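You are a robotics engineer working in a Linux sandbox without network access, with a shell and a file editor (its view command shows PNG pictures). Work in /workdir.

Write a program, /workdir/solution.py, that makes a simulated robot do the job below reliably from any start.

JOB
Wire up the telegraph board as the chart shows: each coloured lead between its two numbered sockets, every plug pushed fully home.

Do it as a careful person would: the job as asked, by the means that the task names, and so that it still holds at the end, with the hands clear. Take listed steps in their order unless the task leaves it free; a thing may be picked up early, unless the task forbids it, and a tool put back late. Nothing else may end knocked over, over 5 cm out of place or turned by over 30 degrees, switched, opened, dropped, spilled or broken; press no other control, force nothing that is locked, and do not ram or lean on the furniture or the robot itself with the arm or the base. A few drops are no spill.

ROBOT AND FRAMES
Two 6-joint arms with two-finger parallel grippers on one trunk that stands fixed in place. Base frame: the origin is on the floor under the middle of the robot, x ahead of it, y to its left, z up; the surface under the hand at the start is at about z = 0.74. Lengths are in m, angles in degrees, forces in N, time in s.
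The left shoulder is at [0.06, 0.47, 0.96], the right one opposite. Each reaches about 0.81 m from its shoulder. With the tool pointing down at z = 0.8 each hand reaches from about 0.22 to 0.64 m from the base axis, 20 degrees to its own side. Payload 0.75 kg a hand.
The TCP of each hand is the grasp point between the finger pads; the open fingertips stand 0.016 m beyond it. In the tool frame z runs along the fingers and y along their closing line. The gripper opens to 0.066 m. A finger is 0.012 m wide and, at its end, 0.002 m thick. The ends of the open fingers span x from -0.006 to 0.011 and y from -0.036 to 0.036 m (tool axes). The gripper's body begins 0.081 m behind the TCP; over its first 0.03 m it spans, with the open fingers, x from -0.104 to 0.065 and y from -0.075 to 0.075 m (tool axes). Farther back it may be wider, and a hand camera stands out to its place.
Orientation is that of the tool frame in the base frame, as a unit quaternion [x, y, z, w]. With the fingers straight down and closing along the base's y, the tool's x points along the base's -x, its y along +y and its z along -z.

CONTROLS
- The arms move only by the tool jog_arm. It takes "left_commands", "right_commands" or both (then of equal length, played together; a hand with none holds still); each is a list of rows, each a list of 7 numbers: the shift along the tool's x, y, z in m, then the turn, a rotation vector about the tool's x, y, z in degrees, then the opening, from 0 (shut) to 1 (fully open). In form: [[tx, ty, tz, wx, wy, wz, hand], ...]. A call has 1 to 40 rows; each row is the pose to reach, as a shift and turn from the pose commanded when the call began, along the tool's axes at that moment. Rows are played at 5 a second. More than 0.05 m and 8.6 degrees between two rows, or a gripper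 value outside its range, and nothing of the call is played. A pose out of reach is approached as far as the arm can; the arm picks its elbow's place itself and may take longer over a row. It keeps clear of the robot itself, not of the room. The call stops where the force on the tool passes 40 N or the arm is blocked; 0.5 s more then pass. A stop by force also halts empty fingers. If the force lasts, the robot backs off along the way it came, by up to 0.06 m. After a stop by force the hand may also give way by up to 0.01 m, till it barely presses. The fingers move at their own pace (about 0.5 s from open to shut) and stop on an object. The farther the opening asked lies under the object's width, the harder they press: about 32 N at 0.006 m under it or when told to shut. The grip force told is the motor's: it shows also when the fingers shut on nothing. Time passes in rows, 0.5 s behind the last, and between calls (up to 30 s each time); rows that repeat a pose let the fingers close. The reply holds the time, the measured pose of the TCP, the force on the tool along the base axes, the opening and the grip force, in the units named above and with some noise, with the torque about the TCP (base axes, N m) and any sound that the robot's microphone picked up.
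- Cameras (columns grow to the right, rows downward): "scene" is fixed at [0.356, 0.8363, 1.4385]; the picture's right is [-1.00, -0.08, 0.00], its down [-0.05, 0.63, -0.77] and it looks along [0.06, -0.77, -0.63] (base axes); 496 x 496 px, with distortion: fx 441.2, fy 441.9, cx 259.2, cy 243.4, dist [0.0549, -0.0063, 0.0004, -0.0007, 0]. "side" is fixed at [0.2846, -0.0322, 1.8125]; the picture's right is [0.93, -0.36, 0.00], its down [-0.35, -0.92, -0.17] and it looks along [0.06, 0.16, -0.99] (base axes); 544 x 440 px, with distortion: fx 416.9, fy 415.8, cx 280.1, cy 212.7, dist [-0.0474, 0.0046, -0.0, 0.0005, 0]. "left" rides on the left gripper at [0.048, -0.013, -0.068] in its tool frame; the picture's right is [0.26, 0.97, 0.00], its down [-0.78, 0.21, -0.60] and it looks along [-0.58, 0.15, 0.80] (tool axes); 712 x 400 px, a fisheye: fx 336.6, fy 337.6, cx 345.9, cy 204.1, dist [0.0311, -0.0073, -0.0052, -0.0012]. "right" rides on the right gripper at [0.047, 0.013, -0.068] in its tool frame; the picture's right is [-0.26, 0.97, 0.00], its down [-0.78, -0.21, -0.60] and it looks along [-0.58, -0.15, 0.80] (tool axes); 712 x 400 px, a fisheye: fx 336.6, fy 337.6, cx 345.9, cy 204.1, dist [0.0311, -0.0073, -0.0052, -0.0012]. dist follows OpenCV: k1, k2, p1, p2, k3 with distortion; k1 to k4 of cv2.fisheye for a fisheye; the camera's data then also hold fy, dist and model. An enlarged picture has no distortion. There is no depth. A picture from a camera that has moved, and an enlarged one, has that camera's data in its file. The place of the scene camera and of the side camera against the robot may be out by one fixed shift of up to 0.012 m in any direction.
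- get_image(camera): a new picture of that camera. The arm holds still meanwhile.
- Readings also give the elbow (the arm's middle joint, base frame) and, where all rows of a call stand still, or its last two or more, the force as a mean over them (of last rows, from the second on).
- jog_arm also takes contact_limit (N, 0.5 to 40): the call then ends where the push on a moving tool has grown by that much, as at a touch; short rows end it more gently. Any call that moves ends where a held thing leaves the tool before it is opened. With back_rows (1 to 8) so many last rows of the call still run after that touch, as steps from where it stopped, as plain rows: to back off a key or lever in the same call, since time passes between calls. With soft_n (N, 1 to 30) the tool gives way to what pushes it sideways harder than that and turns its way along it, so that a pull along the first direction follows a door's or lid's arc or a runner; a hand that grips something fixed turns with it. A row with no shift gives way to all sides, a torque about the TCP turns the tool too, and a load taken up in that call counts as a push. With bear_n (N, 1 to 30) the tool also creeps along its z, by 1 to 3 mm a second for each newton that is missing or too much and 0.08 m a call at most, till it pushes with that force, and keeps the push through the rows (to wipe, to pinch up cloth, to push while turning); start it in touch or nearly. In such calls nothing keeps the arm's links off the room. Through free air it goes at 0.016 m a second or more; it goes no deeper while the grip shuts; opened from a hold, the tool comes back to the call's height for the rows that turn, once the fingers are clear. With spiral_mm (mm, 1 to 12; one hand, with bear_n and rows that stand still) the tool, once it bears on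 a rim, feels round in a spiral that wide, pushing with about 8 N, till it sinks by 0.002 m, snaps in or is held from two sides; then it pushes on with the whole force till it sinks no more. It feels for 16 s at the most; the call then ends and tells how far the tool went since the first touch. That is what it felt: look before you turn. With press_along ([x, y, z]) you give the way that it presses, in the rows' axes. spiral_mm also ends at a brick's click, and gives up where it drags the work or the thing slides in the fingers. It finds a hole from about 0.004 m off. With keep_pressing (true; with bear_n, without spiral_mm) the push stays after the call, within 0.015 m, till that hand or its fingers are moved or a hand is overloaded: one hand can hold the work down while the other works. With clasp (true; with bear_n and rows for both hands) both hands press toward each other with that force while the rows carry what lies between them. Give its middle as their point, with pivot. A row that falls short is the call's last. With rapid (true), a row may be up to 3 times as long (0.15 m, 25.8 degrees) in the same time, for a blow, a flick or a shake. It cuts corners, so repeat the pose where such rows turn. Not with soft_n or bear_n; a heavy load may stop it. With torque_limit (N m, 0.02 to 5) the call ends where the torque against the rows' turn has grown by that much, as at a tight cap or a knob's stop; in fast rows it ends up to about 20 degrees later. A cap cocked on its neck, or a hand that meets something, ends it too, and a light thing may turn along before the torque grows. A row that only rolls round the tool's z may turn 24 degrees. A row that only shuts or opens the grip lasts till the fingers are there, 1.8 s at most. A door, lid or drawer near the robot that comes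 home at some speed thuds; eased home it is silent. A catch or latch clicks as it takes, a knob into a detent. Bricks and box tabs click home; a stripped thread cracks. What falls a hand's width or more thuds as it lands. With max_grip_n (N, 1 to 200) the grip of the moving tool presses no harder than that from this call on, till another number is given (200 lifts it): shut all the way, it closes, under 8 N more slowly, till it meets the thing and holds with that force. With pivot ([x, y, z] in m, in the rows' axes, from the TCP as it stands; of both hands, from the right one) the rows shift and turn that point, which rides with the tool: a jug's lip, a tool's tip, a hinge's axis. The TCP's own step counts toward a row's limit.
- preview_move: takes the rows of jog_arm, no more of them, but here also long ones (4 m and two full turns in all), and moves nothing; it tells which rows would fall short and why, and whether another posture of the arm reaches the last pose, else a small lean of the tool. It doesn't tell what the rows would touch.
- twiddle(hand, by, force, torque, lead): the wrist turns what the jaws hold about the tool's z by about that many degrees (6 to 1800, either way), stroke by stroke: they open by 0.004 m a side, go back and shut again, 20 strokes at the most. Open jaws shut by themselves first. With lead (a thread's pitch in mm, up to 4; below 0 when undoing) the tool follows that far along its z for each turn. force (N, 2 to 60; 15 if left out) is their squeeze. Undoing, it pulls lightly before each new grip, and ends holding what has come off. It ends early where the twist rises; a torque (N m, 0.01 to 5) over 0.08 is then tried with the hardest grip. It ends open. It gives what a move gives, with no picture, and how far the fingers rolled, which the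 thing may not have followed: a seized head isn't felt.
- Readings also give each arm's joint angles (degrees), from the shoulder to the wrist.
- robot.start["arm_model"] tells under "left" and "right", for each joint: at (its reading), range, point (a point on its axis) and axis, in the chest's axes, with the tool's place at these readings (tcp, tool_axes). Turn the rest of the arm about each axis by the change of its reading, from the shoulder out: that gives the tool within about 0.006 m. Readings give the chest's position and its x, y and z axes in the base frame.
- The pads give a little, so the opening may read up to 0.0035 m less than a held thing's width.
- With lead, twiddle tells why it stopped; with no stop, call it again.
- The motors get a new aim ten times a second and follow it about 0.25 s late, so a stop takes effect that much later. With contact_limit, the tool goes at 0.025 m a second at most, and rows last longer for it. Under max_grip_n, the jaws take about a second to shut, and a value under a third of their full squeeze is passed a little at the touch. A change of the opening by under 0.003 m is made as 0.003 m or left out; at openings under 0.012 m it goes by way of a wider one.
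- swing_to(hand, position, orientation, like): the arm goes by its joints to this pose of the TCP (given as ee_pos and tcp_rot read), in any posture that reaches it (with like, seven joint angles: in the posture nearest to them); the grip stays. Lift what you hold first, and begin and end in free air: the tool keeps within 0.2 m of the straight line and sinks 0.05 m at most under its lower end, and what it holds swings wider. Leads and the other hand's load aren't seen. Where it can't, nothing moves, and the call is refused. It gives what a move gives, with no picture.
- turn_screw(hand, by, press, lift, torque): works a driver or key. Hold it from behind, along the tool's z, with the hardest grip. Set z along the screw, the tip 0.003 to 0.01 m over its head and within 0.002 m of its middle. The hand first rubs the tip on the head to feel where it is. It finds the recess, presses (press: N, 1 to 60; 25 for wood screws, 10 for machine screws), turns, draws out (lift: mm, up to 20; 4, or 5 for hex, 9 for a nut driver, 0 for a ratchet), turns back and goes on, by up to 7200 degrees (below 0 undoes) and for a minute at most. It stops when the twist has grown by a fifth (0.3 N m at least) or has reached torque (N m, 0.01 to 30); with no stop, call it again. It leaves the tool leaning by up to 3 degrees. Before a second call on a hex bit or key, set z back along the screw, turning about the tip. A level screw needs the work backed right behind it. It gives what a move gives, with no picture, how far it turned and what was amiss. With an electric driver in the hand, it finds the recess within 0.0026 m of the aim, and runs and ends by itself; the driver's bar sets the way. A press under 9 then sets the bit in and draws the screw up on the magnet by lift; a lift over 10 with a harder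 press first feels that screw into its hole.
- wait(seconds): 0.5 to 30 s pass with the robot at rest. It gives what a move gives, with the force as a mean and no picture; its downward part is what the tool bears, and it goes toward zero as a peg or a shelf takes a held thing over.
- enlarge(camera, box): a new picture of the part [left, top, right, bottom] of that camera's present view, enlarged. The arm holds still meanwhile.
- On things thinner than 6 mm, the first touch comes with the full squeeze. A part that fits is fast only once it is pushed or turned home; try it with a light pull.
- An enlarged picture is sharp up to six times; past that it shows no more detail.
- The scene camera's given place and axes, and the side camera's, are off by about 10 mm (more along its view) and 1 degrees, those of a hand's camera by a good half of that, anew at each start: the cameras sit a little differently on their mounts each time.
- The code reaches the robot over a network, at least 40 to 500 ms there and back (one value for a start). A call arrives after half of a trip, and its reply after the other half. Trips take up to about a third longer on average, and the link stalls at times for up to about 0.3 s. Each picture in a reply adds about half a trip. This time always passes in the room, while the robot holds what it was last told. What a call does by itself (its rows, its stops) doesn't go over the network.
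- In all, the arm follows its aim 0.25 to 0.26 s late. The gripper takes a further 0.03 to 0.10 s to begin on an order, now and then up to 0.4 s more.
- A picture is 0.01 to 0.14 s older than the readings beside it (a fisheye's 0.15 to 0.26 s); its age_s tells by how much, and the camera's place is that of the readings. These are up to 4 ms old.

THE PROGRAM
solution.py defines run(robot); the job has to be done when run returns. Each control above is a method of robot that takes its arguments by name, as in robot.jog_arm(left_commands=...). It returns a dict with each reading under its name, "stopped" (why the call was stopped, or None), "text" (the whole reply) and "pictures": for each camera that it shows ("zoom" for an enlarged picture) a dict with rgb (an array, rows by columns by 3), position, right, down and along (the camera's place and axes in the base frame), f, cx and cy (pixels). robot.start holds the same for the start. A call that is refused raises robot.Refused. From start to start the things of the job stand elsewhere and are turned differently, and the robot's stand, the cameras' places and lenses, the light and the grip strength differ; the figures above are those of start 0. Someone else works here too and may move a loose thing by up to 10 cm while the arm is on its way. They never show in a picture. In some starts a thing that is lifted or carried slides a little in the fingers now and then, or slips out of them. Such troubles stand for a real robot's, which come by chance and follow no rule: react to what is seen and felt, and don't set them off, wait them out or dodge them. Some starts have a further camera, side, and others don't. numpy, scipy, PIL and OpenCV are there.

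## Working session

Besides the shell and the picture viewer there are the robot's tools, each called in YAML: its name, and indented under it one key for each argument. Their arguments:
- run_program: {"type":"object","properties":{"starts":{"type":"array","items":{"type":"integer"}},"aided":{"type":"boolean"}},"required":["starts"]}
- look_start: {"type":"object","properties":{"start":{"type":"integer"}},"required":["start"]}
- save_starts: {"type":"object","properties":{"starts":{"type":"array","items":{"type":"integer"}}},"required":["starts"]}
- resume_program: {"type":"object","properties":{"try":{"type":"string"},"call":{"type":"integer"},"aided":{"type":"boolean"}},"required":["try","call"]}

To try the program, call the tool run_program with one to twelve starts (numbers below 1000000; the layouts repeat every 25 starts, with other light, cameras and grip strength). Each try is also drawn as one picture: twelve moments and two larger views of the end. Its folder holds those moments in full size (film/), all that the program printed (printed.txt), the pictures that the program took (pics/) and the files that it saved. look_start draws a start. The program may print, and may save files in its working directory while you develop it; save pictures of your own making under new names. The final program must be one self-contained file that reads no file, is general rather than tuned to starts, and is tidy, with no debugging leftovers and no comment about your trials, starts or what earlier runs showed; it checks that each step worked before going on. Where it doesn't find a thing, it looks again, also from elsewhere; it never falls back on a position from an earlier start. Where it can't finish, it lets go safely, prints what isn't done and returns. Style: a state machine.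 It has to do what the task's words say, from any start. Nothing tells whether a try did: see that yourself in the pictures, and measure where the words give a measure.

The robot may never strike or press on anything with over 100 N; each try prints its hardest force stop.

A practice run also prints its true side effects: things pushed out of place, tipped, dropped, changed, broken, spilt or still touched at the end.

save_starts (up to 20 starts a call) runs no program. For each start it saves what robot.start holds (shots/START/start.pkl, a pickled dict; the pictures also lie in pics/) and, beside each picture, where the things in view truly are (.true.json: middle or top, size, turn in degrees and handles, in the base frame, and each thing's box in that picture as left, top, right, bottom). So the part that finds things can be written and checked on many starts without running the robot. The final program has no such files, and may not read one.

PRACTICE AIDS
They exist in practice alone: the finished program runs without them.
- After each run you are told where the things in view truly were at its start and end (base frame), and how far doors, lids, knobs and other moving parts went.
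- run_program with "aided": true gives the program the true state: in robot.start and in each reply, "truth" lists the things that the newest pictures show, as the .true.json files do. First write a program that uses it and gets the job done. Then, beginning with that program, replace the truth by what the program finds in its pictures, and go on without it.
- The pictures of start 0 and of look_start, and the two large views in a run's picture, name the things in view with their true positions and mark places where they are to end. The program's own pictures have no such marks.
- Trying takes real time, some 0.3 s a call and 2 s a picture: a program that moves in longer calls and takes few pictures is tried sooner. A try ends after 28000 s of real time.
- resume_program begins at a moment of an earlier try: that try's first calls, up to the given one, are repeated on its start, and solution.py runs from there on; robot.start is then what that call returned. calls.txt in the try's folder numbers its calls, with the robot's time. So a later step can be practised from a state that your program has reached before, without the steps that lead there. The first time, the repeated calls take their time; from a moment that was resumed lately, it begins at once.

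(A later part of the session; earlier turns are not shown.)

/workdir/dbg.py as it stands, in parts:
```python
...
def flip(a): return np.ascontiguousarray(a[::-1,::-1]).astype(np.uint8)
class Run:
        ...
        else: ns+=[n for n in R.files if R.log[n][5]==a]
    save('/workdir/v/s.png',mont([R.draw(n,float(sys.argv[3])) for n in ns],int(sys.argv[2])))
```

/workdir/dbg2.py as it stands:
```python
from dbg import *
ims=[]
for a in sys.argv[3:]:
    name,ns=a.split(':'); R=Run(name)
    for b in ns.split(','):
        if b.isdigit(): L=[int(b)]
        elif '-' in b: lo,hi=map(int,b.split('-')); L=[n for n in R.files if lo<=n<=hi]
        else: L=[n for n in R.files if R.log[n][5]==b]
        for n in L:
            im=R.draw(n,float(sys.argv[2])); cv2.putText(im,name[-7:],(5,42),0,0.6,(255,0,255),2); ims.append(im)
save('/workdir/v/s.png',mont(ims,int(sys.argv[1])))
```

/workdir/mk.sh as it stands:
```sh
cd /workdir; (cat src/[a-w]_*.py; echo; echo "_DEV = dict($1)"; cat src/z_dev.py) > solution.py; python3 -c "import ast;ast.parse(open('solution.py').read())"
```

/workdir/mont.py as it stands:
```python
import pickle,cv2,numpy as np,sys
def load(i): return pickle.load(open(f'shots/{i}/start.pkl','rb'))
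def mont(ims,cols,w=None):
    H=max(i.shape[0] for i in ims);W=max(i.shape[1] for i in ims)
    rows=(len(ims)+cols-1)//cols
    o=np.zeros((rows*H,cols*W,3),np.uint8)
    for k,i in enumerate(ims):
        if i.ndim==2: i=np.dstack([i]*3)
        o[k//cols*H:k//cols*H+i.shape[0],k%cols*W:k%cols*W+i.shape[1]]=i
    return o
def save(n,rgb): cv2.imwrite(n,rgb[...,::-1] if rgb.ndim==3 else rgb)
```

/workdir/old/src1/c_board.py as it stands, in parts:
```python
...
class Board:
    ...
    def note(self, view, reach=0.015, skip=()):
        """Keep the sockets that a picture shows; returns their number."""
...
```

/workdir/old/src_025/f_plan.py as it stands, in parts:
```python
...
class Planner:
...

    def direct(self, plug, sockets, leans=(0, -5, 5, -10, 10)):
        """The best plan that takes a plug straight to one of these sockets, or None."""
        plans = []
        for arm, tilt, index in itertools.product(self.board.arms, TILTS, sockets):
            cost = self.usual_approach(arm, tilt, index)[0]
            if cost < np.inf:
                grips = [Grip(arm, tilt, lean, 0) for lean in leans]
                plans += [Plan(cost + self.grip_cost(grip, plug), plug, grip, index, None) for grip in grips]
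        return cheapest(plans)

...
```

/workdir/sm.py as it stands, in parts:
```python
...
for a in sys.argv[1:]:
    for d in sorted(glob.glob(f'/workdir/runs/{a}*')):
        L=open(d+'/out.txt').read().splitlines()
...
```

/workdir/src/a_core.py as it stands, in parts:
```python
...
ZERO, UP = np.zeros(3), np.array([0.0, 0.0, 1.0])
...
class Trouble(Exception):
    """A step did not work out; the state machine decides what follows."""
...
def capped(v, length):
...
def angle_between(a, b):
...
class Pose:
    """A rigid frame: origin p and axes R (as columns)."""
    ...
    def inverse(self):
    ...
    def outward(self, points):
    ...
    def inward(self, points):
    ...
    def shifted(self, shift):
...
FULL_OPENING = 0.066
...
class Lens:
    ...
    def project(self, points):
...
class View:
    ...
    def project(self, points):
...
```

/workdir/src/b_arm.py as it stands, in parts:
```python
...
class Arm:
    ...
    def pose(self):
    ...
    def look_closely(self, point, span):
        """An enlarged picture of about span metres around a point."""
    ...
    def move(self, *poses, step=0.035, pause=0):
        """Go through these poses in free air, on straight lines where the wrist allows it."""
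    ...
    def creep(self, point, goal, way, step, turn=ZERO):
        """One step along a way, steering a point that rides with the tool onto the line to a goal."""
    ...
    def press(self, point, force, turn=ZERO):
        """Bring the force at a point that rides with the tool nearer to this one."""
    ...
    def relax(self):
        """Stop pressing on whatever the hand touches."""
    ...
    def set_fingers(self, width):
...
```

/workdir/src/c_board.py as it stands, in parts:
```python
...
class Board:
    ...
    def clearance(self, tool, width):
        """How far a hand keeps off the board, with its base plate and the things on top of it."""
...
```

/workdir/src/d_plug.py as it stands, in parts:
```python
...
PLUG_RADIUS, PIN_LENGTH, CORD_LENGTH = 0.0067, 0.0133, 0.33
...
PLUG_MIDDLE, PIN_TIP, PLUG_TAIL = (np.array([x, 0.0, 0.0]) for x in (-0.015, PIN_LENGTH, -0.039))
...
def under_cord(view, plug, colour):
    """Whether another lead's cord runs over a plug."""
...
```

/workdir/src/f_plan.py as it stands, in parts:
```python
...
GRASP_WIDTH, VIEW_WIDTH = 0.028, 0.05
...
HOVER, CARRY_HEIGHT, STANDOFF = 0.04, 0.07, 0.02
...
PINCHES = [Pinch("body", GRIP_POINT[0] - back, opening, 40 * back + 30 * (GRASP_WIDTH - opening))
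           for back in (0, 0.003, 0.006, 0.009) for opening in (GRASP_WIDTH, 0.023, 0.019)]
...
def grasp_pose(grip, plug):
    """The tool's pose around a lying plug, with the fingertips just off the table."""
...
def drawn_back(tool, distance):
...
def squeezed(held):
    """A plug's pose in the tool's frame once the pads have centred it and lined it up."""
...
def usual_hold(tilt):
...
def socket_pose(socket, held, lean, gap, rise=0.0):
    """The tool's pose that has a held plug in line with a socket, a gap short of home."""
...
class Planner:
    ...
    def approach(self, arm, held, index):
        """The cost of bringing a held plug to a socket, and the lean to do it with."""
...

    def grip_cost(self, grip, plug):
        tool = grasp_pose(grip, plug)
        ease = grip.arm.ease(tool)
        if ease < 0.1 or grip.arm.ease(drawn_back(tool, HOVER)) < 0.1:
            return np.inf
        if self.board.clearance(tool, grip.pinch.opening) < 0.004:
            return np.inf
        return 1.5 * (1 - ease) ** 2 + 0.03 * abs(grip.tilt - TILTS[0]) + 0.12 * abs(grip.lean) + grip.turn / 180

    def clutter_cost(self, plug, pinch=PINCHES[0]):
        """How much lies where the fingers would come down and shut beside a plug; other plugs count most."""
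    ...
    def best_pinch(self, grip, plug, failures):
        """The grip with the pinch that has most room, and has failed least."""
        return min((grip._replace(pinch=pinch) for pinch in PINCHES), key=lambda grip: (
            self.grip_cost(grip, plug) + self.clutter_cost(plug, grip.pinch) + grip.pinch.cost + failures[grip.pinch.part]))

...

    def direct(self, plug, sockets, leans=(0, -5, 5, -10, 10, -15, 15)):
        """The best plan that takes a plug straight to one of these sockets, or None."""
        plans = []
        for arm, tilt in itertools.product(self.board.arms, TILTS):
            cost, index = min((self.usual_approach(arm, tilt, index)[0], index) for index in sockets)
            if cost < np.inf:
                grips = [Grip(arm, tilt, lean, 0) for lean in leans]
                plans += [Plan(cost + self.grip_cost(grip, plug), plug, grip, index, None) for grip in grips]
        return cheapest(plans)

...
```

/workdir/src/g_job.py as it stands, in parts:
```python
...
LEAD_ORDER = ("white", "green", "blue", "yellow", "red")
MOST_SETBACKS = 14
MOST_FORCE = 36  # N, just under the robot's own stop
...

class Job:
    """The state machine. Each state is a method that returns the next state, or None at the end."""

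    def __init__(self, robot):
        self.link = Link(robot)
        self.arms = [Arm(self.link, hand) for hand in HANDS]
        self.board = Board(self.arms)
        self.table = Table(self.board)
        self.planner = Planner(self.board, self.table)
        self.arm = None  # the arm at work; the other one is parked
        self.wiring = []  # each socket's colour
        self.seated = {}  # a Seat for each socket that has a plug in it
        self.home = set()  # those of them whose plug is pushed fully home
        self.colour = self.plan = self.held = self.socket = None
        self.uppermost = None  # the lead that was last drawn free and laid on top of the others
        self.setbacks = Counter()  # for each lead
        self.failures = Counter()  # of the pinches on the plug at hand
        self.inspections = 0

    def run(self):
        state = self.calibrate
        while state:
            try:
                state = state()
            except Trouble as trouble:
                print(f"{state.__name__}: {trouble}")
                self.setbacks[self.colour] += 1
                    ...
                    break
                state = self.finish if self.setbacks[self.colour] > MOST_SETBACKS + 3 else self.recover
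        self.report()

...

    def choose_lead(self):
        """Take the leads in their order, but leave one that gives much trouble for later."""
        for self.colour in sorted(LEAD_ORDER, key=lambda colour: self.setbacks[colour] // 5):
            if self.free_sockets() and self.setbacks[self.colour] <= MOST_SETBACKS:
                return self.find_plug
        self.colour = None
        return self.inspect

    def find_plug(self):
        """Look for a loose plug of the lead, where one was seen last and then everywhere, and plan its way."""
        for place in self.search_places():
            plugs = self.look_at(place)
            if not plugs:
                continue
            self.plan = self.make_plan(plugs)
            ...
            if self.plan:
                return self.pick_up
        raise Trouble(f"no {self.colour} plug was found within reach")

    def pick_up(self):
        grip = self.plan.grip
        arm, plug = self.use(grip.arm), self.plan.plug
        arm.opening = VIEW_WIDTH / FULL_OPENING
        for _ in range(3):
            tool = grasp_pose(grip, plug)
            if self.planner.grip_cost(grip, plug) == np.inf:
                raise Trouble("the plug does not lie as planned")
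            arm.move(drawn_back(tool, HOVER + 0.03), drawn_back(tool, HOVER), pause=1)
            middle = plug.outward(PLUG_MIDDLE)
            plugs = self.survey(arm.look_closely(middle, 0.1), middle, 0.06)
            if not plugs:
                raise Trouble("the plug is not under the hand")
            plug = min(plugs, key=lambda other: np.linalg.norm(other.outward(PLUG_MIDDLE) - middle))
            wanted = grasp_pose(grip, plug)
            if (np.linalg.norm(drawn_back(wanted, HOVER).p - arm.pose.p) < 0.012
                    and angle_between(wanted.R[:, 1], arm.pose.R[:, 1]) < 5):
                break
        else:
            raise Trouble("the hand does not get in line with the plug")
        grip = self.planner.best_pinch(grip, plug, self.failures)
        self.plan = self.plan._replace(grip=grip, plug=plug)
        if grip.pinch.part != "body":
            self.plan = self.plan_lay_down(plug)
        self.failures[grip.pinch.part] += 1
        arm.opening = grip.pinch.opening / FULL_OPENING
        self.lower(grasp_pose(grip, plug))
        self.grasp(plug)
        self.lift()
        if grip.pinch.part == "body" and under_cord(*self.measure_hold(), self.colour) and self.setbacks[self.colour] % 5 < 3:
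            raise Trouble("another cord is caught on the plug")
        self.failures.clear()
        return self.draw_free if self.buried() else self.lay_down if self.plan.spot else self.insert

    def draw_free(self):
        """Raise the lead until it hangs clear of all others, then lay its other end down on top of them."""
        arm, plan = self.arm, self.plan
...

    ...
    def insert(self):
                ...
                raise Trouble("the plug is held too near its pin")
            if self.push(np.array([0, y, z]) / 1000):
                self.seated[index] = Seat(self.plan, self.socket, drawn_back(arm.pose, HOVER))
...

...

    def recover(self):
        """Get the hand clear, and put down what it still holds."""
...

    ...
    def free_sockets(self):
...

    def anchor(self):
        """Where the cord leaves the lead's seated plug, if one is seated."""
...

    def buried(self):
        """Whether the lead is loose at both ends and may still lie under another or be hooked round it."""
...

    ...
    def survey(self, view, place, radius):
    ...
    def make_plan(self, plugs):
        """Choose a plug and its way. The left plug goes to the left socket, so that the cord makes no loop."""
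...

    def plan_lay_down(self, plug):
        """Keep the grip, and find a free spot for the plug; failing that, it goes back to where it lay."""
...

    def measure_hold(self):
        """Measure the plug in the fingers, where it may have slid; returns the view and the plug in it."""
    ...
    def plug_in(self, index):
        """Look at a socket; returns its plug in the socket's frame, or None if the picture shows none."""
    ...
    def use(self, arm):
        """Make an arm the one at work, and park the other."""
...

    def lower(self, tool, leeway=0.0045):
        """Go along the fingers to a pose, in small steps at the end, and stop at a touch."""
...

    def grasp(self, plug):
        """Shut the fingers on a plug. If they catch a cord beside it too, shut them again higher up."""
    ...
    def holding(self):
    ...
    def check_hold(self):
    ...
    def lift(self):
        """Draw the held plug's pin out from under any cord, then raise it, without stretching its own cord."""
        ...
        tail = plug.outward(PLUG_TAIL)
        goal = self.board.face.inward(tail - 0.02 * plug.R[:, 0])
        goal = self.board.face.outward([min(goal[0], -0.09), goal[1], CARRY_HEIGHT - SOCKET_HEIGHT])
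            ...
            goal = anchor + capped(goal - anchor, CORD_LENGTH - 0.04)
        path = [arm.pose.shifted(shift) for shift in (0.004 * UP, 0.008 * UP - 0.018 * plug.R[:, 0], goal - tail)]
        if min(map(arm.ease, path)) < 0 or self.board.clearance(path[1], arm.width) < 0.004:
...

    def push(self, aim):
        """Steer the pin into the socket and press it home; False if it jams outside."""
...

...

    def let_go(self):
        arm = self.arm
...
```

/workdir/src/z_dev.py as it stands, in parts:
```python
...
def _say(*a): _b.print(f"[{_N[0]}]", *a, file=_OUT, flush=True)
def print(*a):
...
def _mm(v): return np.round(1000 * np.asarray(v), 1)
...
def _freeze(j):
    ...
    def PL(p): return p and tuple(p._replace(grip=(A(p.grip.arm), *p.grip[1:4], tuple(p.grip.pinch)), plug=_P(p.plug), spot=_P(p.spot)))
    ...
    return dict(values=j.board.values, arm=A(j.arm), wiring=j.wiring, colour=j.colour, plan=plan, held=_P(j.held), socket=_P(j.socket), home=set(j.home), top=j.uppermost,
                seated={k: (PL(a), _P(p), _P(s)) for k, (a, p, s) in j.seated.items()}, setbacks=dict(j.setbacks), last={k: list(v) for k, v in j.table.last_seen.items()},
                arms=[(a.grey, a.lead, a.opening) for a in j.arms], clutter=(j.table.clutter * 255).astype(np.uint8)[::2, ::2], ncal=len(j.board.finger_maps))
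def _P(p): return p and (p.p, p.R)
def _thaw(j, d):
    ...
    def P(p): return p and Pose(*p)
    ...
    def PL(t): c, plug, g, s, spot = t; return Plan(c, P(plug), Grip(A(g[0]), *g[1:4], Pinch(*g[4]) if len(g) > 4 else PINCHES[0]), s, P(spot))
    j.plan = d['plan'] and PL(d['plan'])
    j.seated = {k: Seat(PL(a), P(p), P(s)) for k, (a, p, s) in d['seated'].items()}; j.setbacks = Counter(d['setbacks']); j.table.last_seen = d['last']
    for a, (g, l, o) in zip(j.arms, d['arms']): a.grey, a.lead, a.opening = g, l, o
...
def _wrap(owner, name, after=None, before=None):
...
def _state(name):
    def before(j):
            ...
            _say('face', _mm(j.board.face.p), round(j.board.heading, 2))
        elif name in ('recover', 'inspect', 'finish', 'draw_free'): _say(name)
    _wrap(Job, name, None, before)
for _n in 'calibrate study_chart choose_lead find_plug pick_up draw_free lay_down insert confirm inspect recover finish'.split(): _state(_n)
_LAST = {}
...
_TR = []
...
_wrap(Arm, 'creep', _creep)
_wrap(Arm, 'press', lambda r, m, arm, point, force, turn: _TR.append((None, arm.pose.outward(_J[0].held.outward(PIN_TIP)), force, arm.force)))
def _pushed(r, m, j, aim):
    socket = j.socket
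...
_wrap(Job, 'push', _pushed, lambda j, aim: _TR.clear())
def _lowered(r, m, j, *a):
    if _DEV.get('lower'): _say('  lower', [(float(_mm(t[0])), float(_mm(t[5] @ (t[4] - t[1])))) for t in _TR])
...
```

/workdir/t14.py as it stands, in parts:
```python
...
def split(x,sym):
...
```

```bash
cd /workdir && python3 - <<'E'
def sub(path, old, new):
    s=open(path).read(); assert s.count(old)==1,(path,old,s.count(old)); open(path,'w').write(s.replace(old,new))
def between(path, a, b, new):
    s=open(path).read(); i=s.index(a); k=s.index(b,i); open(path,'w').write(s[:i]+new+s[k:])
sub('src/f_plan.py',"leans=(0, -5, 5, -10, 10, -15, 15)):","leans=(0, -5, 5, -10, 10)):")
g='src/g_job.py'
between(g,'MOST_SETBACKS = 14','class Job','''# After so many setbacks a lead is left for later, is pulled out and laid anew, or is given up.
PUT_OFF, LAY_ANEW, GIVE_UP = 4, 8, 24
# What is tried, one after the other, whenever a pin stops in its socket: the force in N, and how far
# the plug is rocked to the side and up.
EFFORTS = ((9, 0, 0), (14, 0, 0), (18, 0, 0), (20, 0, 1.5), (20, 0, -1.5), (20, 1.5, 0), (20, -1.5, 0),
           (24, 0, 0), (27, 0, 0), (27, 0, 1), (27, 0, -1), (27, 0, 0))

# outlook: a pose of the hand that shows the plug; drag: the force that friction alone shows on the way in
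Seat = namedtuple("Seat", "plan socket outlook drag")


''')
sub(g,"""        self.failures = Counter()  # of the pinches""","""        self.fresh_starts = Counter()  # how often each lead was pulled out for its setbacks
        self.failures = Counter()  # of the pinches""")
sub(g,"MOST_SETBACKS + 3","GIVE_UP + 2 * PUT_OFF")
between(g,'    def choose_lead','    def find_plug','''    def choose_lead(self):
        """Take the leads in their order, but put off one that gives much trouble, or begin it anew."""
        for self.colour in sorted(LEAD_ORDER, key=lambda colour: self.setbacks[colour] // PUT_OFF):
            if not self.free_sockets() or self.setbacks[self.colour] >= GIVE_UP:
                continue
            if self.seated_ends() and self.setbacks[self.colour] // LAY_ANEW > self.fresh_starts[self.colour]:
                self.fresh_starts[self.colour] += 1
                self.visit(self.seated_ends()[0])
                return self.pull_out
            return self.find_plug
        self.colour = None
        return self.inspect

''')
sub(g,"""        raise Trouble(f"no {self.colour} plug was found within reach")""","""        self.setbacks[self.colour] += PUT_OFF - 1
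        raise Trouble(f"no {self.colour} plug was found within reach")""")
between(g,'    def pick_up','    def draw_free','''    def pick_up(self):
        """Look at the plug from close above, choose where to pinch it, and lift it."""
        grip = self.plan.grip
        arm, plug = self.use(grip.arm), self.plan.plug
        arm.opening = VIEW_WIDTH / FULL_OPENING
        for _ in range(3):
            tool, middle = grasp_pose(grip, plug), plug.outward(PLUG_MIDDLE)
            arm.move(drawn_back(tool, HOVER + 0.03), drawn_back(tool, HOVER), pause=1)
            view = arm.look_closely(middle, 0.1)
            plugs = self.survey(view, middle, 0.06)
            if not plugs:
                raise Trouble("the plug is not under the hand")
            plug = min(plugs, key=lambda other: np.linalg.norm(other.outward(PLUG_MIDDLE) - middle))
            if self.planner.grip_cost(grip, plug, least_ease=0) == np.inf:
                return self.replan(plug)
            wanted = grasp_pose(grip, plug)
            if (np.linalg.norm(drawn_back(wanted, HOVER).p - arm.pose.p) < 0.012
                    and angle_between(wanted.R[:, 1], arm.pose.R[:, 1]) < 5):
                break
        else:
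            raise Trouble("the hand does not get in line with the plug")
        grip = self.planner.best_pinch(grip, plug, self.failures + Counter(body=1.5 * under_cord(view, plug, self.colour)))
        self.plan = self.plan._replace(grip=grip, plug=plug)
        if grip.pinch.part != "body":
            self.plan = self.plan_lay_down(plug)
        self.failures[grip.pinch.part] += 1
        arm.opening = grip.pinch.opening / FULL_OPENING
        self.lower(grasp_pose(grip, plug))
        self.grasp(plug)
        self.lift()
        if grip.pinch.part == "body" and under_cord(*self.measure_hold(), self.colour) and self.failures["body"] < 3:
            raise Trouble("another cord is caught on the plug")
        self.failures.clear()
        return self.draw_free if self.buried() else self.lay_down if self.plan.spot else self.insert

''')
between(g,'            if self.push(np.array','    def recover','''            aim = np.array([0, y, z]) / 1000
            drag = self.steer_in(aim)
            if self.push(drag, EFFORTS):
                self.seated[index] = Seat(self.plan, self.socket, drawn_back(arm.pose, HOVER), drag)
                self.let_go()
                return self.confirm
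        raise Trouble(f"the pin does not find socket {index + 1}")

    def confirm(self):
        """Check that the plug is home, by its snap and in a picture; if it is not, take it again and push on."""
        index = self.plan.socket
        for attempt in range(4):
            snapped, plug = index in self.home, self.plug_in(index)
            gap = -plug.p[0] if plug else 0.0 if snapped else 0.004
            if gap < ((0.0011, 0.0017) if snapped else (-np.inf, 0.0008))[attempt > 0]:
                self.home.add(index)
                return self.choose_lead
            if gap > 0.0025:
                self.home.discard(index)
            if attempt < 3:
                self.take_seated(gap)
                self.push(self.seated[index].drag, EFFORTS[1:3] + EFFORTS[7:8] if index in self.home else EFFORTS[1:])
                self.let_go()
        self.home.discard(index)
        self.setbacks[self.colour] += PUT_OFF
        return self.pull_out if self.setbacks[self.colour] < GIVE_UP else self.choose_lead

    def pull_out(self):
        """Draw a plug from its socket again, to put it down or to lay its whole lead anew."""
        arm, index, way = self.arm, self.plan.socket, self.socket.R[:, 0]
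        plug = self.plug_in(index)
        self.take_seated(-plug.p[0] if plug else 0.0)
        for force in (10, 14, 18, 22, 26, 30, 30, 30):
            arm.press(self.held.p, -self.seated[index].drag - force * way)
            if self.depth() < 0 or not self.holding():
                break
        arm.relax()
        if self.depth() >= 0 or not self.holding():
            self.let_go()
            raise Trouble(f"the plug does not come out of socket {index + 1}")
        del self.seated[index]
        self.home.discard(index)
        self.uppermost = None
        self.lift()
        self.plan = self.plan._replace(grip=self.plan.grip._replace(pinch=PINCHES[0]))
        if self.buried():
            return self.draw_free
        self.plan = self.plan_lay_down(arm.pose @ self.held)
        return self.lay_down

    def inspect(self):
        """Look at every plug once more, as the later leads may have pulled at it."""
        self.inspections += 1
        for index in sorted(self.seated, key=lambda index: (self.seated[index].plan.grip.arm is not self.arm, index)):
            self.visit(index)
            plug = self.plug_in(index)
            if plug.p[0] < -0.0025 if plug else self.link.sounds["pop"]:
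                self.home.discard(index)
            if index not in self.home and self.setbacks[self.wiring[index]] < GIVE_UP and self.inspections <= 8:
                self.colour = self.wiring[index]
                return self.confirm
        return self.finish

''')
between(g,'    def anchor(self)','    def buried','''    def seated_ends(self):
        return [index for index in self.seated if self.wiring[index] == self.colour]

    def anchor(self):
        """Where the cord leaves the lead's seated plug, if one is seated."""
        return next((self.board.socket(index).outward(PLUG_TAIL) for index in self.seated_ends()), None)

''')
sub(g,'''    def plan_lay_down(self, plug):''','''    def replan(self, plug):
        """Plan again for a plug that turns out to lie otherwise than it seemed from afar."""
        self.setbacks[self.colour] += 0.5
        self.plan = self.make_plan([plug])
        if not self.plan or self.setbacks[self.colour] >= GIVE_UP:
            raise Trouble("no hand can take the plug as it lies")
        return self.pick_up

    def plan_lay_down(self, plug):''')
sub(g,'''    def lower(self, tool''','''    def visit(self, index):
        """Go back to a seated plug, with the open hand where its camera shows it."""
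        self.plan, self.socket, outlook, _ = self.seated[index]
        arm = self.use(self.plan.grip.arm)
        arm.opening = VIEW_WIDTH / FULL_OPENING
        arm.move(arm.pose.shifted(0.02 * UP), outlook.shifted(0.02 * UP), outlook, pause=1)

    def take_seated(self, gap):
        """Shut the fingers on a plug that is this far from home in its socket."""
        arm, index, held = self.arm, self.plan.socket, usual_hold(self.plan.grip.tilt)
        tool = socket_pose(self.socket, held, self.planner.approach(arm, held, index)[1], gap + 0.003)
        arm.opening = GRASP_WIDTH / FULL_OPENING
        arm.move(drawn_back(tool, HOVER))
        self.lower(tool)
        arm.set_fingers(0)
        if arm.width < 0.008:
            del self.seated[index]
            self.home.discard(index)
            raise Trouble(f"the plug has left socket {index + 1}")
        self.held = squeezed(arm.pose.inverse() @ self.socket @ Pose([-gap, 0, 0], np.eye(3)))

    def lower(self, tool''')
between(g,'    def push(self, aim)','    def let_go','''    def tip(self):
        """Where the held plug's pin ends, in the socket's frame."""
        return self.socket.inward((self.arm.pose @ self.held).outward(PIN_TIP))

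    def alignment(self, side=0.0, up=0.0):
        """A step of the turn that puts the held plug in line with its socket, or so many degrees off."""
        miss = np.cross(self.arm.pose.R @ self.held.R[:, 0], self.socket.R @ [1, np.radians(side), np.radians(up)])
        return 0.8 * capped(miss, 0.05) * (np.linalg.norm(miss) > np.radians(0.4))

    def steer_in(self, aim):
        """Steer the pin to a point of the socket, until it meets resistance; returns the force read before that."""
        arm, way, drag, waits = self.arm, self.socket.R[:, 0], self.arm.force, 0
        for _ in range(20):
            depth, *aside = self.tip() - aim
            if depth < -0.003:
                drag = arm.force
            if depth > 0.004 or way @ (arm.force - drag) > 3.5:
                break
            step = np.clip(-0.4 * depth, 0.003, 0.006)
            if -0.006 < depth < -0.0015 and np.linalg.norm(aside) > (0.0008 if waits < 4 else 0.002):
                if waits == 7:
                    raise Trouble("something pulls the plug aside")
                step, waits = 0.0007 * (waits < 3), waits + 1
            arm.creep(self.held.outward(PIN_TIP), self.socket.outward(aim), way, step, self.alignment() * (depth < -0.007))
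        return drag

    def push(self, drag, efforts):
        """Press the plug on until it snaps home or the efforts are spent; False if it jams outside."""
        arm, way, snaps = self.arm, self.socket.R[:, 0], self.link.sounds["snap"]
        start, effort = self.tip(), 0
        try:
            for _ in range(20):
                force, *rock = efforts[effort]
                before = self.tip()[0]
                arm.press(self.held.p, drag + force * way, self.alignment(*rock))
                depth, *aside = self.tip() - start * [0, 1, 1]
                effort += depth - before < 0.0015
                if (self.link.sounds["snap"] > snaps or effort >= min(len(efforts), 3 if depth < 0.003 else 7 if depth < 0.0045 else 99)
                        or depth > PIN_LENGTH + 0.004 or np.linalg.norm(aside) > 0.005
                        or self.board.clearance(arm.pose, arm.width) < 0.0005):
                    break
            if self.link.sounds["snap"] > snaps and self.board.clearance(arm.pose, arm.width) > 0.003:
                arm.press(self.held.p, drag + max(force + 3, 16) * way, self.alignment())
            arm.relax()
        except Trouble:
            self.check_hold()
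        if self.link.sounds["snap"] > snaps:
            self.home.add(self.plan.socket)
        return self.plan.socket in self.home or self.tip()[0] > 0.0045

''')
s=open(g).read().replace('self.depth()','self.tip()[0]'); open(g,'w').write(s)
sub(g,"0.008 * UP - 0.018 * plug.R[:, 0]","0.008 * UP - 0.028 * plug.R[:, 0]")
sub(g,"tail - 0.02 * plug.R[:, 0])","tail - 0.03 * plug.R[:, 0])")
f='src/f_plan.py'
between(f,'    def grip_cost','        if self.board.clearance(tool, grip','''    def grip_cost(self, grip, plug, least_ease=0.12):
        tool = grasp_pose(grip, plug)
        ease = grip.arm.ease(tool)
        if ease < least_ease or grip.arm.ease(drawn_back(tool, HOVER)) < least_ease:
            return np.inf
''')
sub(f,"self.grip_cost(grip, plug) + self.clutter_cost(plug, grip.pinch) + grip.pinch.cost + failures[grip.pinch.part]))","self.grip_cost(grip, plug, 0) + self.clutter_cost(plug, grip.pinch)\n            + grip.pinch.cost + failures[grip.pinch.part]))")
z='src/z_dev.py'
sub(z,"seated={k: (PL(a), _P(p), _P(s)) for k, (a, p, s) in j.seated.items()}","seated={k: (PL(a), _P(p), _P(s), f) for k, (a, p, s, f) in j.seated.items()}, fresh=dict(j.fresh_starts)")
sub(z,"j.seated = {k: Seat(PL(a), P(p), P(s)) for k, (a, p, s) in d['seated'].items()};","j.seated = {k: Seat(PL(a), P(p), P(s), f[0] if f else np.array([6., -6, -2])) for k, (a, p, s, *f) in d['seated'].items()}; j.fresh_starts = Counter(d.get('fresh', {}));")
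sub(z,"'recover', 'inspect', 'finish', 'draw_free'):","'recover', 'inspect', 'finish', 'draw_free', 'pull_out'):")
sub(z,"insert confirm inspect","insert confirm pull_out inspect")
sub(z,"lambda r, m, arm, point, force, turn:","lambda r, m, arm, point, force, turn=None:")
between(z,"def _pushed","def _lowered",'''def _pushed(r, m, j, drag, efforts):
    socket = j.socket
    T = np.array([socket.inward(t[1]) for t in _TR]); k = sum(t[0] is not None for t in _TR); e = np.argmin(np.abs(T[:, 0] + 0.0005))
    _say('  push', j.plan.socket + 1, 'IN' if r else 'JAM', 'snap' if j.link.sounds['snap'] > m else 'SILENT', 'n', k, len(T) - k, 'ring', _LAST.get('ring'), 'entry', _mm(T[e]), 'idle', drag[0].round(),
         ' '.join(f'{1000 * p[0]:.1f}/{t[3][0]:.0f}' for p, t in zip(T[max(k - 1, 0):], _TR[max(k - 1, 0):])), ('STOP ' + j.link.readings['stopped'][30:75]) if j.link.readings['stopped'] else '')
    _TR.clear()
_wrap(Job, 'push', _pushed, lambda j, *a: j.link.sounds['snap'])
_wrap(Job, 'steer_in', None, lambda j, aim: _TR.clear())
_wrap(Job, 'take_seated', lambda r, m, j, gap: _TR.clear())
_wrap(Job, 'pull_out', lambda r, m, j: _say('  pulled', ' '.join(f'{1000 * j.socket.inward(t[1])[0]:.1f}/{t[3][0]:.0f}' for t in _TR)))
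''')
E
sh mk.sh "resume=('025_start38', 546), stop=lambda j,n: n=='find_plug'"
```

```text
(no output)
```

resume_program:
  try: "025_start38"
  call: 546

```text
start 38: the program ran to its end; ended at 947 s after 80 calls; force stops 0; side effects: none; picture: runs/026_start38/film.png
truly, at the start (base frame, m): red lead middle [0.305, 0.152, 0.743]; red plug middle [0.396, 0.221, 0.746], turned -66.0 degrees; red plug middle [0.417, 0.169, 0.747], turned -67.0 degrees; blue lead middle [0.379, -0.254, 0.743]; blue plug middle [0.485, -0.214, 0.746], turned -84.0 degrees; blue plug middle [0.491, -0.27, 0.746], turned -84.0 degrees; green lead middle [0.376, 0.047, 0.744]; green plug middle [0.48, 0.086, 0.746], turned -87.0 degrees; green plug middle [0.49, 0.03, 0.746], turned -81.0 degrees; yellow lead middle [0.342, 0.357, 0.743]; yellow plug middle [0.45, 0.39, 0.746], turned -88.0 degrees; yellow plug middle [0.453, 0.334, 0.746], turned -88.0 degrees; white lead middle [0.303, 0.047, 0.744]; white plug middle [0.41, 0.018, 0.746], turned -120.0 degrees; white plug middle [0.387, -0.03, 0.746], turned -118.0 degrees
truly, at the end (base frame, m): red lead middle [0.374, 0.078, 0.743]; red plug middle [0.398, 0.211, 0.746], turned -13.0 degrees; red plug middle [0.426, 0.149, 0.746], turned -12.0 degrees; blue lead middle [0.498, -0.013, 0.772]; blue plug middle [0.532, -0.144, 0.776], turned -91.0 degrees; blue plug middle [0.532, 0.074, 0.776], turned -90.0 degrees; green lead middle [0.426, -0.117, 0.756]; green plug middle [0.532, -0.196, 0.776], turned 90.0 degrees; green plug middle [0.532, -0.061, 0.776], turned 90.0 degrees; yellow lead middle [0.433, 0.101, 0.756]; yellow plug middle [0.532, 0.209, 0.776], turned -90.0 degrees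; yellow plug middle [0.531, -0.009, 0.776], turned -90.0 degrees; white lead middle [0.397, 0.29, 0.762]; white plug middle [0.384, 0.126, 0.747], turned -16.0 degrees; white plug middle [0.532, 0.396, 0.776], turned -90.0 degrees; wiring chart middle [0.823, -0.007, 0.873], turned -94.0 degrees
```

```bash
cd /workdir && cut -c1-260 runs/026_start38/out.txt; cat runs/026_start38/printed.txt | head
```

```text
[549]   hold [ 2.4 16.9] p37.7 -> [ 4.4 14.1] p37.4 ag 0.95/1
[571]   push 7 IN SILENT n 9 12 ring [ 0.   0.1 -0.1] entry [-0.3  1.4 -1.5] idle 3.0 5.4/7 6.9/7 7.3/9 8.0/14 9.7/11 10.9/13 13.3/17 13.6/14 13.9/20 14.0/18 15.9/16 15.9/16 16.0/22 STOP the arm was blocked; the commanded pose is no
[574]   gap 7 1.0 [-0.6 -1.1] ag 0.99 ring [-0.   0.2  0.1]
[588]   push 7 IN SILENT n 0 6 ring [-0.   0.2  0.1] entry [12.2 -0.9  0.2] idle 3.0 12.2/14 12.3/19 12.4/19 12.7/23 12.6/22 12.8/22 STOP the arm was blocked; the commanded pose is no
[591]   gap 7 1.1 [ 0.2 -1.2] ag 0.98 ring [-0.  -0.   0.1]
[606]   push 7 IN SILENT n 0 5 ring [-0.  -0.   0.1] entry [12.2 -1.7 -0. ] idle 3.0 12.3/10 12.2/19 12.4/20 12.4/21 12.4/24 STOP the arm was blocked; the commanded pose is no
[609]   gap 7 3.0 [ 0.2 -1.5] ag 1.0 ring None
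[623]   push 7 IN snap n 0 5 ring None entry [10.2 -1.   0.2] idle 3.0 10.2/13 10.2/17 10.6/16 10.6/18 11.6/23 STOP the arm was blocked; the commanded pose is no
[626]   gap 7 1.0 [-0. -1.] ag 1.0 ring None
[626] cpu 2.486963607 home [1, 4, 6, 7, 8, 9, 10] t 946.5
```

```bash
cd /workdir && python3 tr.py 026_start38 557-572 599-608 617-624 | cut -c1-190; python3 - <<'E'
import pickle
d=pickle.load(open('/workdir/runs/026_start38/log.pkl','rb'))
t=0
for l in d['log']:
    if l[0] in (569,570,571,587,588,605,606,622,623): print(l[0],len(l[2]['left_commands']),round(l[3]['t']-t,1),l[3]['stopped'])
    t=l[3]['t']
E
```

```text
557 nudge [ 3.6 -0.7  0.3] ax [-0.2 -0.2] cmd [ 3.  -0.7  0.8] F [-5.5, 8.1, 2.1] 10 T [-0.17, -0.07, -0.15] 0.0117 
558 nudge [ 5.4 -0.9 -0.3] ax [ 0.  -0.2] cmd [ 2.9  0.5 -0.4] F [-6.7, 7.8, 3.5] 11 T [-0.15, -0.11, -0.15] 0.0117 
559 nudge [ 6.9 -0.3  0.5] ax [-0.4 -0.2] cmd [17.2 16.9  0.2] F [-7.4, 3.4, 2.2] 8 T [0.13, 0.05, -0.03] 0.0117 
560 nudge [ 7.3 -0.4  0.6] ax [-0.   0.1] cmd [7.3 5.5 1.3] F [-9.2, 2.0, 1.1] 9 T [0.04, 0.15, -0.01] 0.0117 
561 nudge [ 8.  -0.5  0.7] ax [0.1 0.1] cmd [11.2  8.9  1.2] F [-13.8, 6.4, 1.4] 15 T [-0.11, 0.08, -0.24] 0.0117 
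562 nudge [ 9.7 -0.7  1.2] ax [-0.1  0.6] cmd [15.3 15.6 -1.3] F [-11.4, -1.8, 0.4] 12 T [-0.08, 0.25, -0.18] 0.0117 
563 nudge [10.9 -0.5  1.1] ax [-0.4  0.3] cmd [ 1.5 -2.4  3.4] F [-13.2, 1.2, -0.1] 13 T [0.1, 0.16, -0.15] 0.0117 
564 nudge [13.3 -0.7  1.7] ax [0.4 1.3] cmd [5.3 2.7 1.4] F [-17.2, 2.7, -0.2] 17 T [-0.1, 0.35, -0.18] 0.0117 
565 nudge [13.6 -0.8  1.7] ax [0.  1.5] cmd [-1.3 -1.7 -0.8] F [-13.6, -1.4, 1.1] 14 T [0.03, 0.32, 0.0] 0.0117 
566 nudge [13.9 -1.2  1.4] ax [-0.5 -0.2] cmd [-1.3 -5.6  4.7] F [-20.3, 8.5, 0.1] 22 T [-0.07, 0.09, -0.29] 0.0117 
567 nudge [14.  -0.9  1.6] ax [0.8 0. ] cmd [ 6.2  9.4 -4.8] F [-18.1, 4.5, 1.5] 19 T [0.0, 0.13, -0.2] 0.0117 
568 nudge [15.9 -1.1  0.9] ax [-0.9  0.3] cmd [-6.7 -6.3  0.4] F [-15.8, 3.6, 4.5] 17 T [-0.21, 0.05, -0.16] 0.0117 
569 nudge [15.9 -1.5  0.7] ax [-1.2 -0.2] cmd [4.7 0.4 5.7] F [-16.1, -0.1, -0.9] 16 T [-0.09, 0.35, -0.02] 0.0117 
570 nudge [16.  -1.5  0.9] ax [-0.5  0. ] cmd [4.9 2.3 1.3] F [-22.4, 6.7, -0.7] 23 T [-0.2, 0.42, -0.17] 0.0117 
571 nudge [16.6 -0.4  0.5] ax [-0.2  0.1] cmd [-0.8  0.3 -2.5] F [-2.8, 4.6, 3.5] 6 T [-0.15, -0.14, -0.09] 0.0117 
572 set_fingers [16.4 -0.5  0.5] ax [-0.3  0.2] cmd [0. 0. 0.] F [-3.3, 2.6, 1.2] 4 T [0.07, -0.04, 0.01] 0.0257 
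[ 51.7  56.1  62.  -41.3  30.5  85.5]
599 nudge [10.4 -2.  -2.9] ax [-0.5 -1.8] cmd [ 2.2 -0.8 -2.7] F [-6.3, 8.1, 3.1] 11 T [-0.13, -0.06, -0.06] 0.0289 
600 set_fingers [10.4 -2.  -3.1] ax [-0.6 -1.7] cmd [0. 0. 0.] F [-8.0, 9.7, 3.6] 13 T [-0.14, -0.07, -0.17] 0.0117 
601 nudge [10.5 -2.6 -2.9] ax [-0.9 -1.8] cmd [28.5 28.9  0.1] F [-9.7, -1.6, 5.3] 11 T [0.25, -0.06, 0.16] 0.0117 
602 nudge [10.4 -2.9 -3.4] ax [-0.9 -2. ] cmd [11.5  4.3  8.4] F [-19.0, 7.7, 1.8] 21 T [0.01, 0.22, -0.04] 0.0117 
603 nudge [10.7 -3.4 -3.2] ax [-0.2 -0.6] cmd [12. 14. -3.] F [-20.2, 2.3, 7.8] 22 T [0.32, 0.05, 0.23] 0.0117 
604 nudge [10.5 -3.3 -3.7] ax [-0.7 -2.3] cmd [-2.  -8.5 10.5] F [-21.3, 6.3, 2.7] 22 T [0.14, 0.21, 0.08] 0.0117 
605 nudge [10.6 -3.2 -3.5] ax [ 0.1 -2.3] cmd [ 6.3  6.3 -0.4] F [-23.5, 10.7, -0.4] 26 T [-0.19, 0.42, -0.25] 0.0117 
606 nudge [10.8 -2.3 -4.3] ax [-0.4 -2. ] cmd [-5.8  1.  -8. ] F [-4.4, 7.4, 3.8] 9 T [-0.2, -0.09, -0.03] 0.0117 
607 set_fingers [10.4 -2.6 -4.5] ax [-0.7 -2. ] cmd [0. 0. 0.] F [-3.1, 3.1, 0.7] 4 T [0.11, -0.01, 0.0] 0.0257 
608 move [-13.8  10.8  18.9] ax [-0.8 -2.5] cmd [-22.8  12.4  35.5] F [6.4, -9.1, -5.3] 12 T [0.17, 0.06, 0.2] 0.0257 
[ 52.6  48.4  72.3 -39.3  28.8  85.8]
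617 set_fingers [ 8.5 -1.1 -2.3] ax [-0.6 -1.9] cmd [0. 0. 0.] F [-8.3, 10.5, 3.7] 14 T [-0.21, -0.11, -0.12] 0.0117 
618 nudge [ 8.5 -1.4 -2.3] ax [-0.8 -1.9] cmd [28.9 30.3 -0.2] F [-13.1, 7.0, 4.6] 16 T [-0.08, -0.06, -0.09] 0.0117 
619 nudge [ 8.5 -1.8 -2.2] ax [-0.8 -1.9] cmd [19.4 17.2  3.1] F [-16.9, 3.7, 4.3] 18 T [-0.08, 0.21, -0.04] 0.0117 
620 nudge [ 8.9 -2.  -2.1] ax [-0.5 -0.7] cmd [4.1 0.  5.1] F [-15.6, -1.5, 0.3] 16 T [0.22, 0.5, 0.14] 0.0117 
621 nudge [ 8.8 -2.1 -2.3] ax [-1.  -2.7] cmd [-4.8 -8.4  3.9] F [-17.7, 5.7, -0.1] 19 T [0.34, 0.29, 0.13] 0.0117 
622 nudge [ 9.9 -2.4 -2.1] ax [ 0.3 -1.9] cmd [ 8.2  9.4 -2.8] F [-23.1, 8.7, 1.8] 25 T [-0.04, 0.15, -0.23] 0.0117 snap
623 nudge [ 9.9 -1.3 -2.4] ax [-0.2 -1.7] cmd [-5.3 -3.2 -1.8] F [-3.2, 4.7, 2.1] 6 T [-0.21, -0.08, -0.03] 0.0117 
624 set_fingers [ 9.5 -1.5 -2.7] ax [-0.4 -1.8] cmd [0. 0. 0.] F [-3.2, 3.6, 0.7] 5 T [0.1, -0.02, 0.04] 0.0257 
[ 51.8  55.8  62.4 -37.6  30.8  82.8]
569 4 1.5 None
570 4 1.5 None
571 4 1.3 stopped in row 3 (left hand): the arm was blocked; the commanded pose is now the measured one
587 4 1.5 None
588 4 1.3 stopped in row 4 (left hand): the arm was blocked; the commanded pose is now the measured one
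605 1 0.9 None
606 4 1.4 stopped in row 4 (left hand): the arm was blocked; the commanded pose is now the measured one
622 4 1.4 None
623 4 1.4 stopped in row 4 (left hand): the arm was blocked; the commanded pose is now the measured one
```

```bash
cd /workdir && cat > t44.py <<'E'
from dbg import *
ims=[]
for a in sys.argv[1:]:
    name,ns=a.split(':'); R=Run(name)
    for n in map(int,ns.split(',')):
        v=R.view(n); note=R.notes[n][0]; s=Pose(*(note[3] or note[2])); c=v.project(s.outward([-0.006,0,0])).round().astype(int)
        im=v.rgb.astype(np.uint8)[max(0,c[1]-130):c[1]+130,max(0,c[0]-130):c[0]+130]
        im=cv2.resize(flip(im),(390,390),interpolation=cv2.INTER_CUBIC); cv2.putText(im,f'{name[:3]} {n}',(5,20),0,0.6,(255,0,255),2); ims.append(im)
save('/workdir/v/s.png',mont(ims,3))
E
python3 t44.py 026_start38:574,591,609,626 025_start38:568,533
```

```text
(no output)
```

View /workdir/v/s.png

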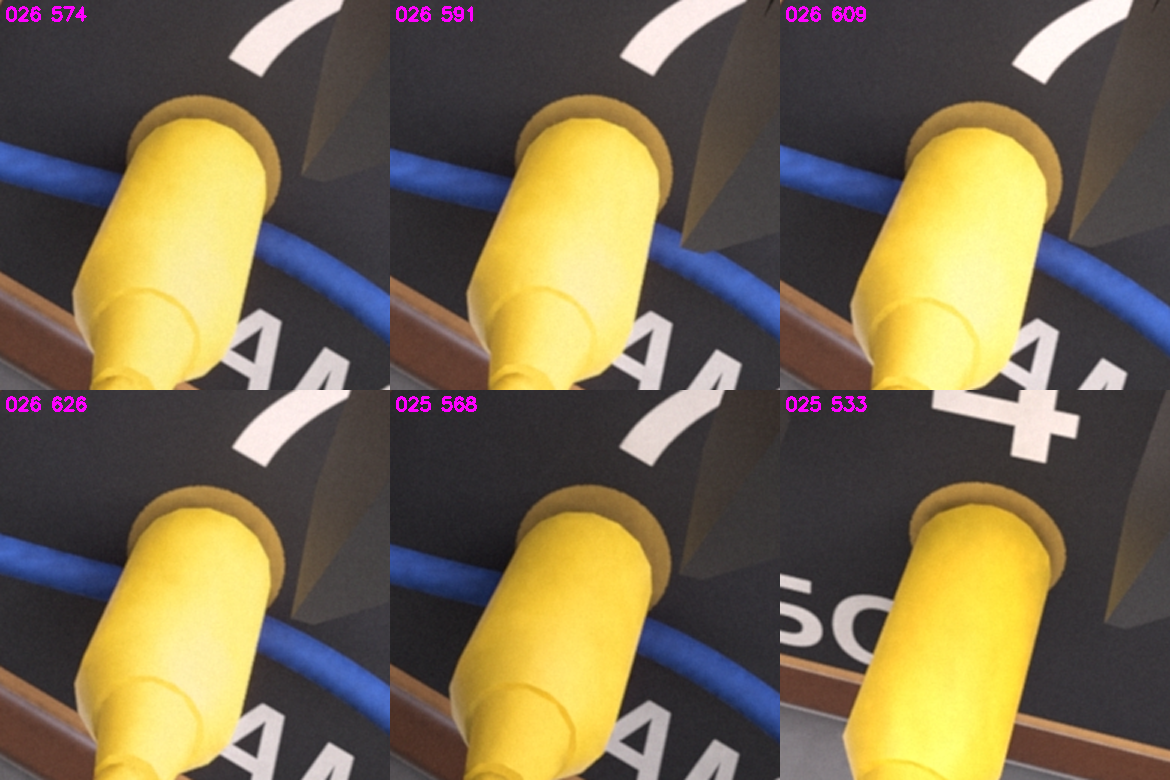

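```bash
cd /workdir && python3 dbg2.py 3 0.6 025_start38:475,493,535,537,546,549
```

```text
(no output)
```

View /workdir/v/s.png

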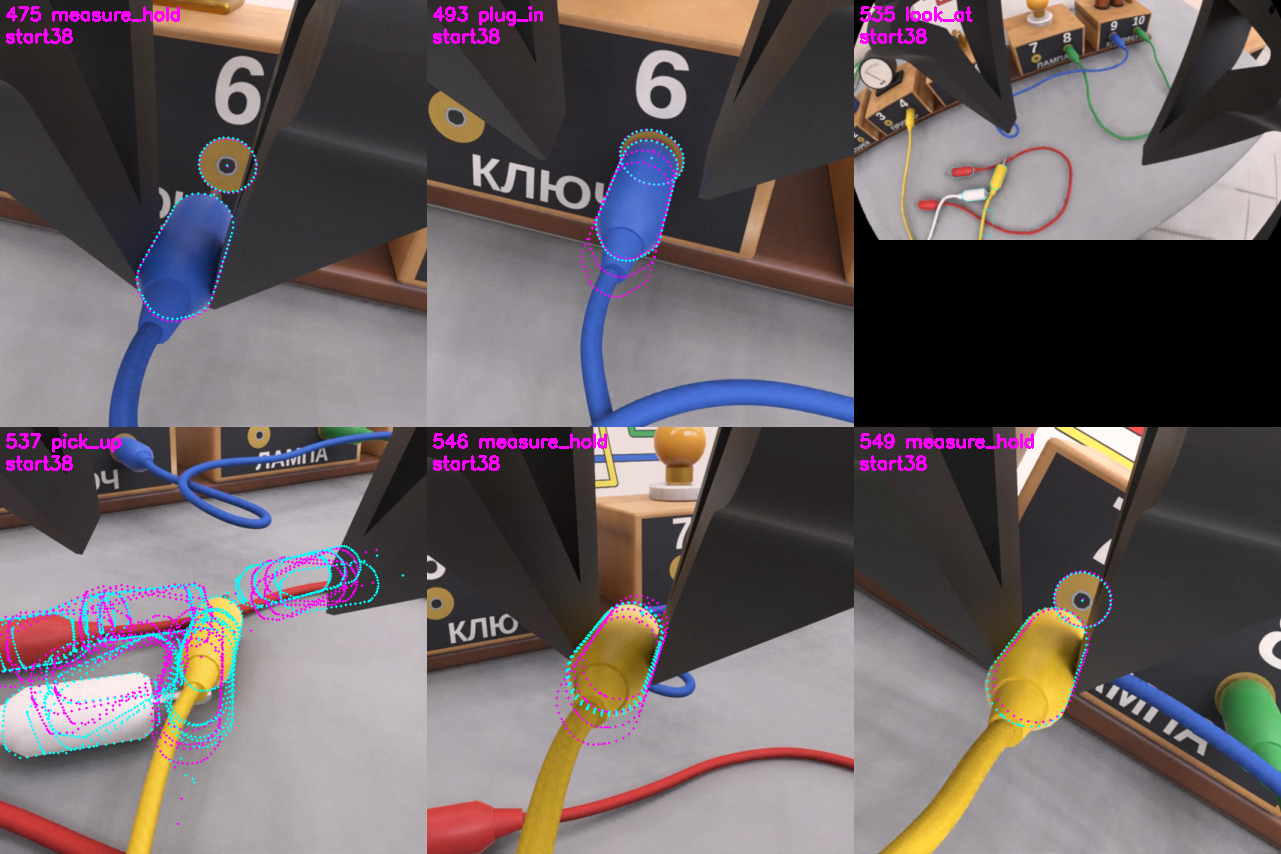

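```bash
cd /workdir && cat t32.py | head -30; python3 - <<'E'
import cv2,glob
im=cv2.imread(sorted(glob.glob('/workdir/runs/025_start29/film/*'))[-1]); print(im.shape)
im=cv2.imread('/workdir/runs/025_start29/film.png'); print(im.shape)
E
ls runs/025_start29/pics | tail -3
```

```text
import pickle,glob,cv2,numpy as np,sys,os
from mont import *
def over(p,res=0.0014):
    x,y=np.meshgrid(np.arange(0.56,0.19,-res),np.arange(0.52,-0.33,-res),indexing='ij')
    P=np.stack([x,y,0*x+0.743],-1)-p['position']; C=P@np.stack([p['right'],p['down'],p['along']],1)
    K=np.array([[p['f'],0,p['cx']],[0,p.get('fy',p['f']),p['cy']],[0,0,1.]])
    px=cv2.projectPoints(C.reshape(-1,3),np.zeros(3),np.zeros(3),K,np.array(p.get('dist',[0]*5),float))[0].reshape(*x.shape,2).astype(np.float32)
    return cv2.remap(p['rgb'],px[...,0],px[...,1],cv2.INTER_CUBIC)
ims=[]
for s in map(int,sys.argv[1:]):
    d=pickle.load(open(f'shots/{s}/start.pkl','rb')); im=over(d['pictures']['scene']); cv2.putText(im,str(s),(5,22),0,0.8,(255,0,255),2); ims.append(im)
save('v/s.png',mont(ims,3))
(400, 640, 3)
(1000, 1280, 3)
607_zoom.png
609_zoom.json
609_zoom.png
```

```bash
cd /workdir && cat > ends.py <<'E'
import cv2,glob,sys,os
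from mont import *
ims=[]
for a in sys.argv[3:]:
    for d in sorted(glob.glob(f'/workdir/runs/{a}*')):
        im=cv2.imread(sorted(glob.glob(d+'/film/*'))[-1])[...,::-1].copy(); s=float(sys.argv[2])
        im=cv2.resize(im,None,fx=s,fy=s,interpolation=cv2.INTER_AREA); cv2.putText(im,os.path.basename(d),(5,42),0,0.6,(255,0,255),2); ims.append(im)
save('/workdir/v/s.png',mont(ims,int(sys.argv[1])))
E
python3 ends.py 2 1 025
```

```text
(no output)
```

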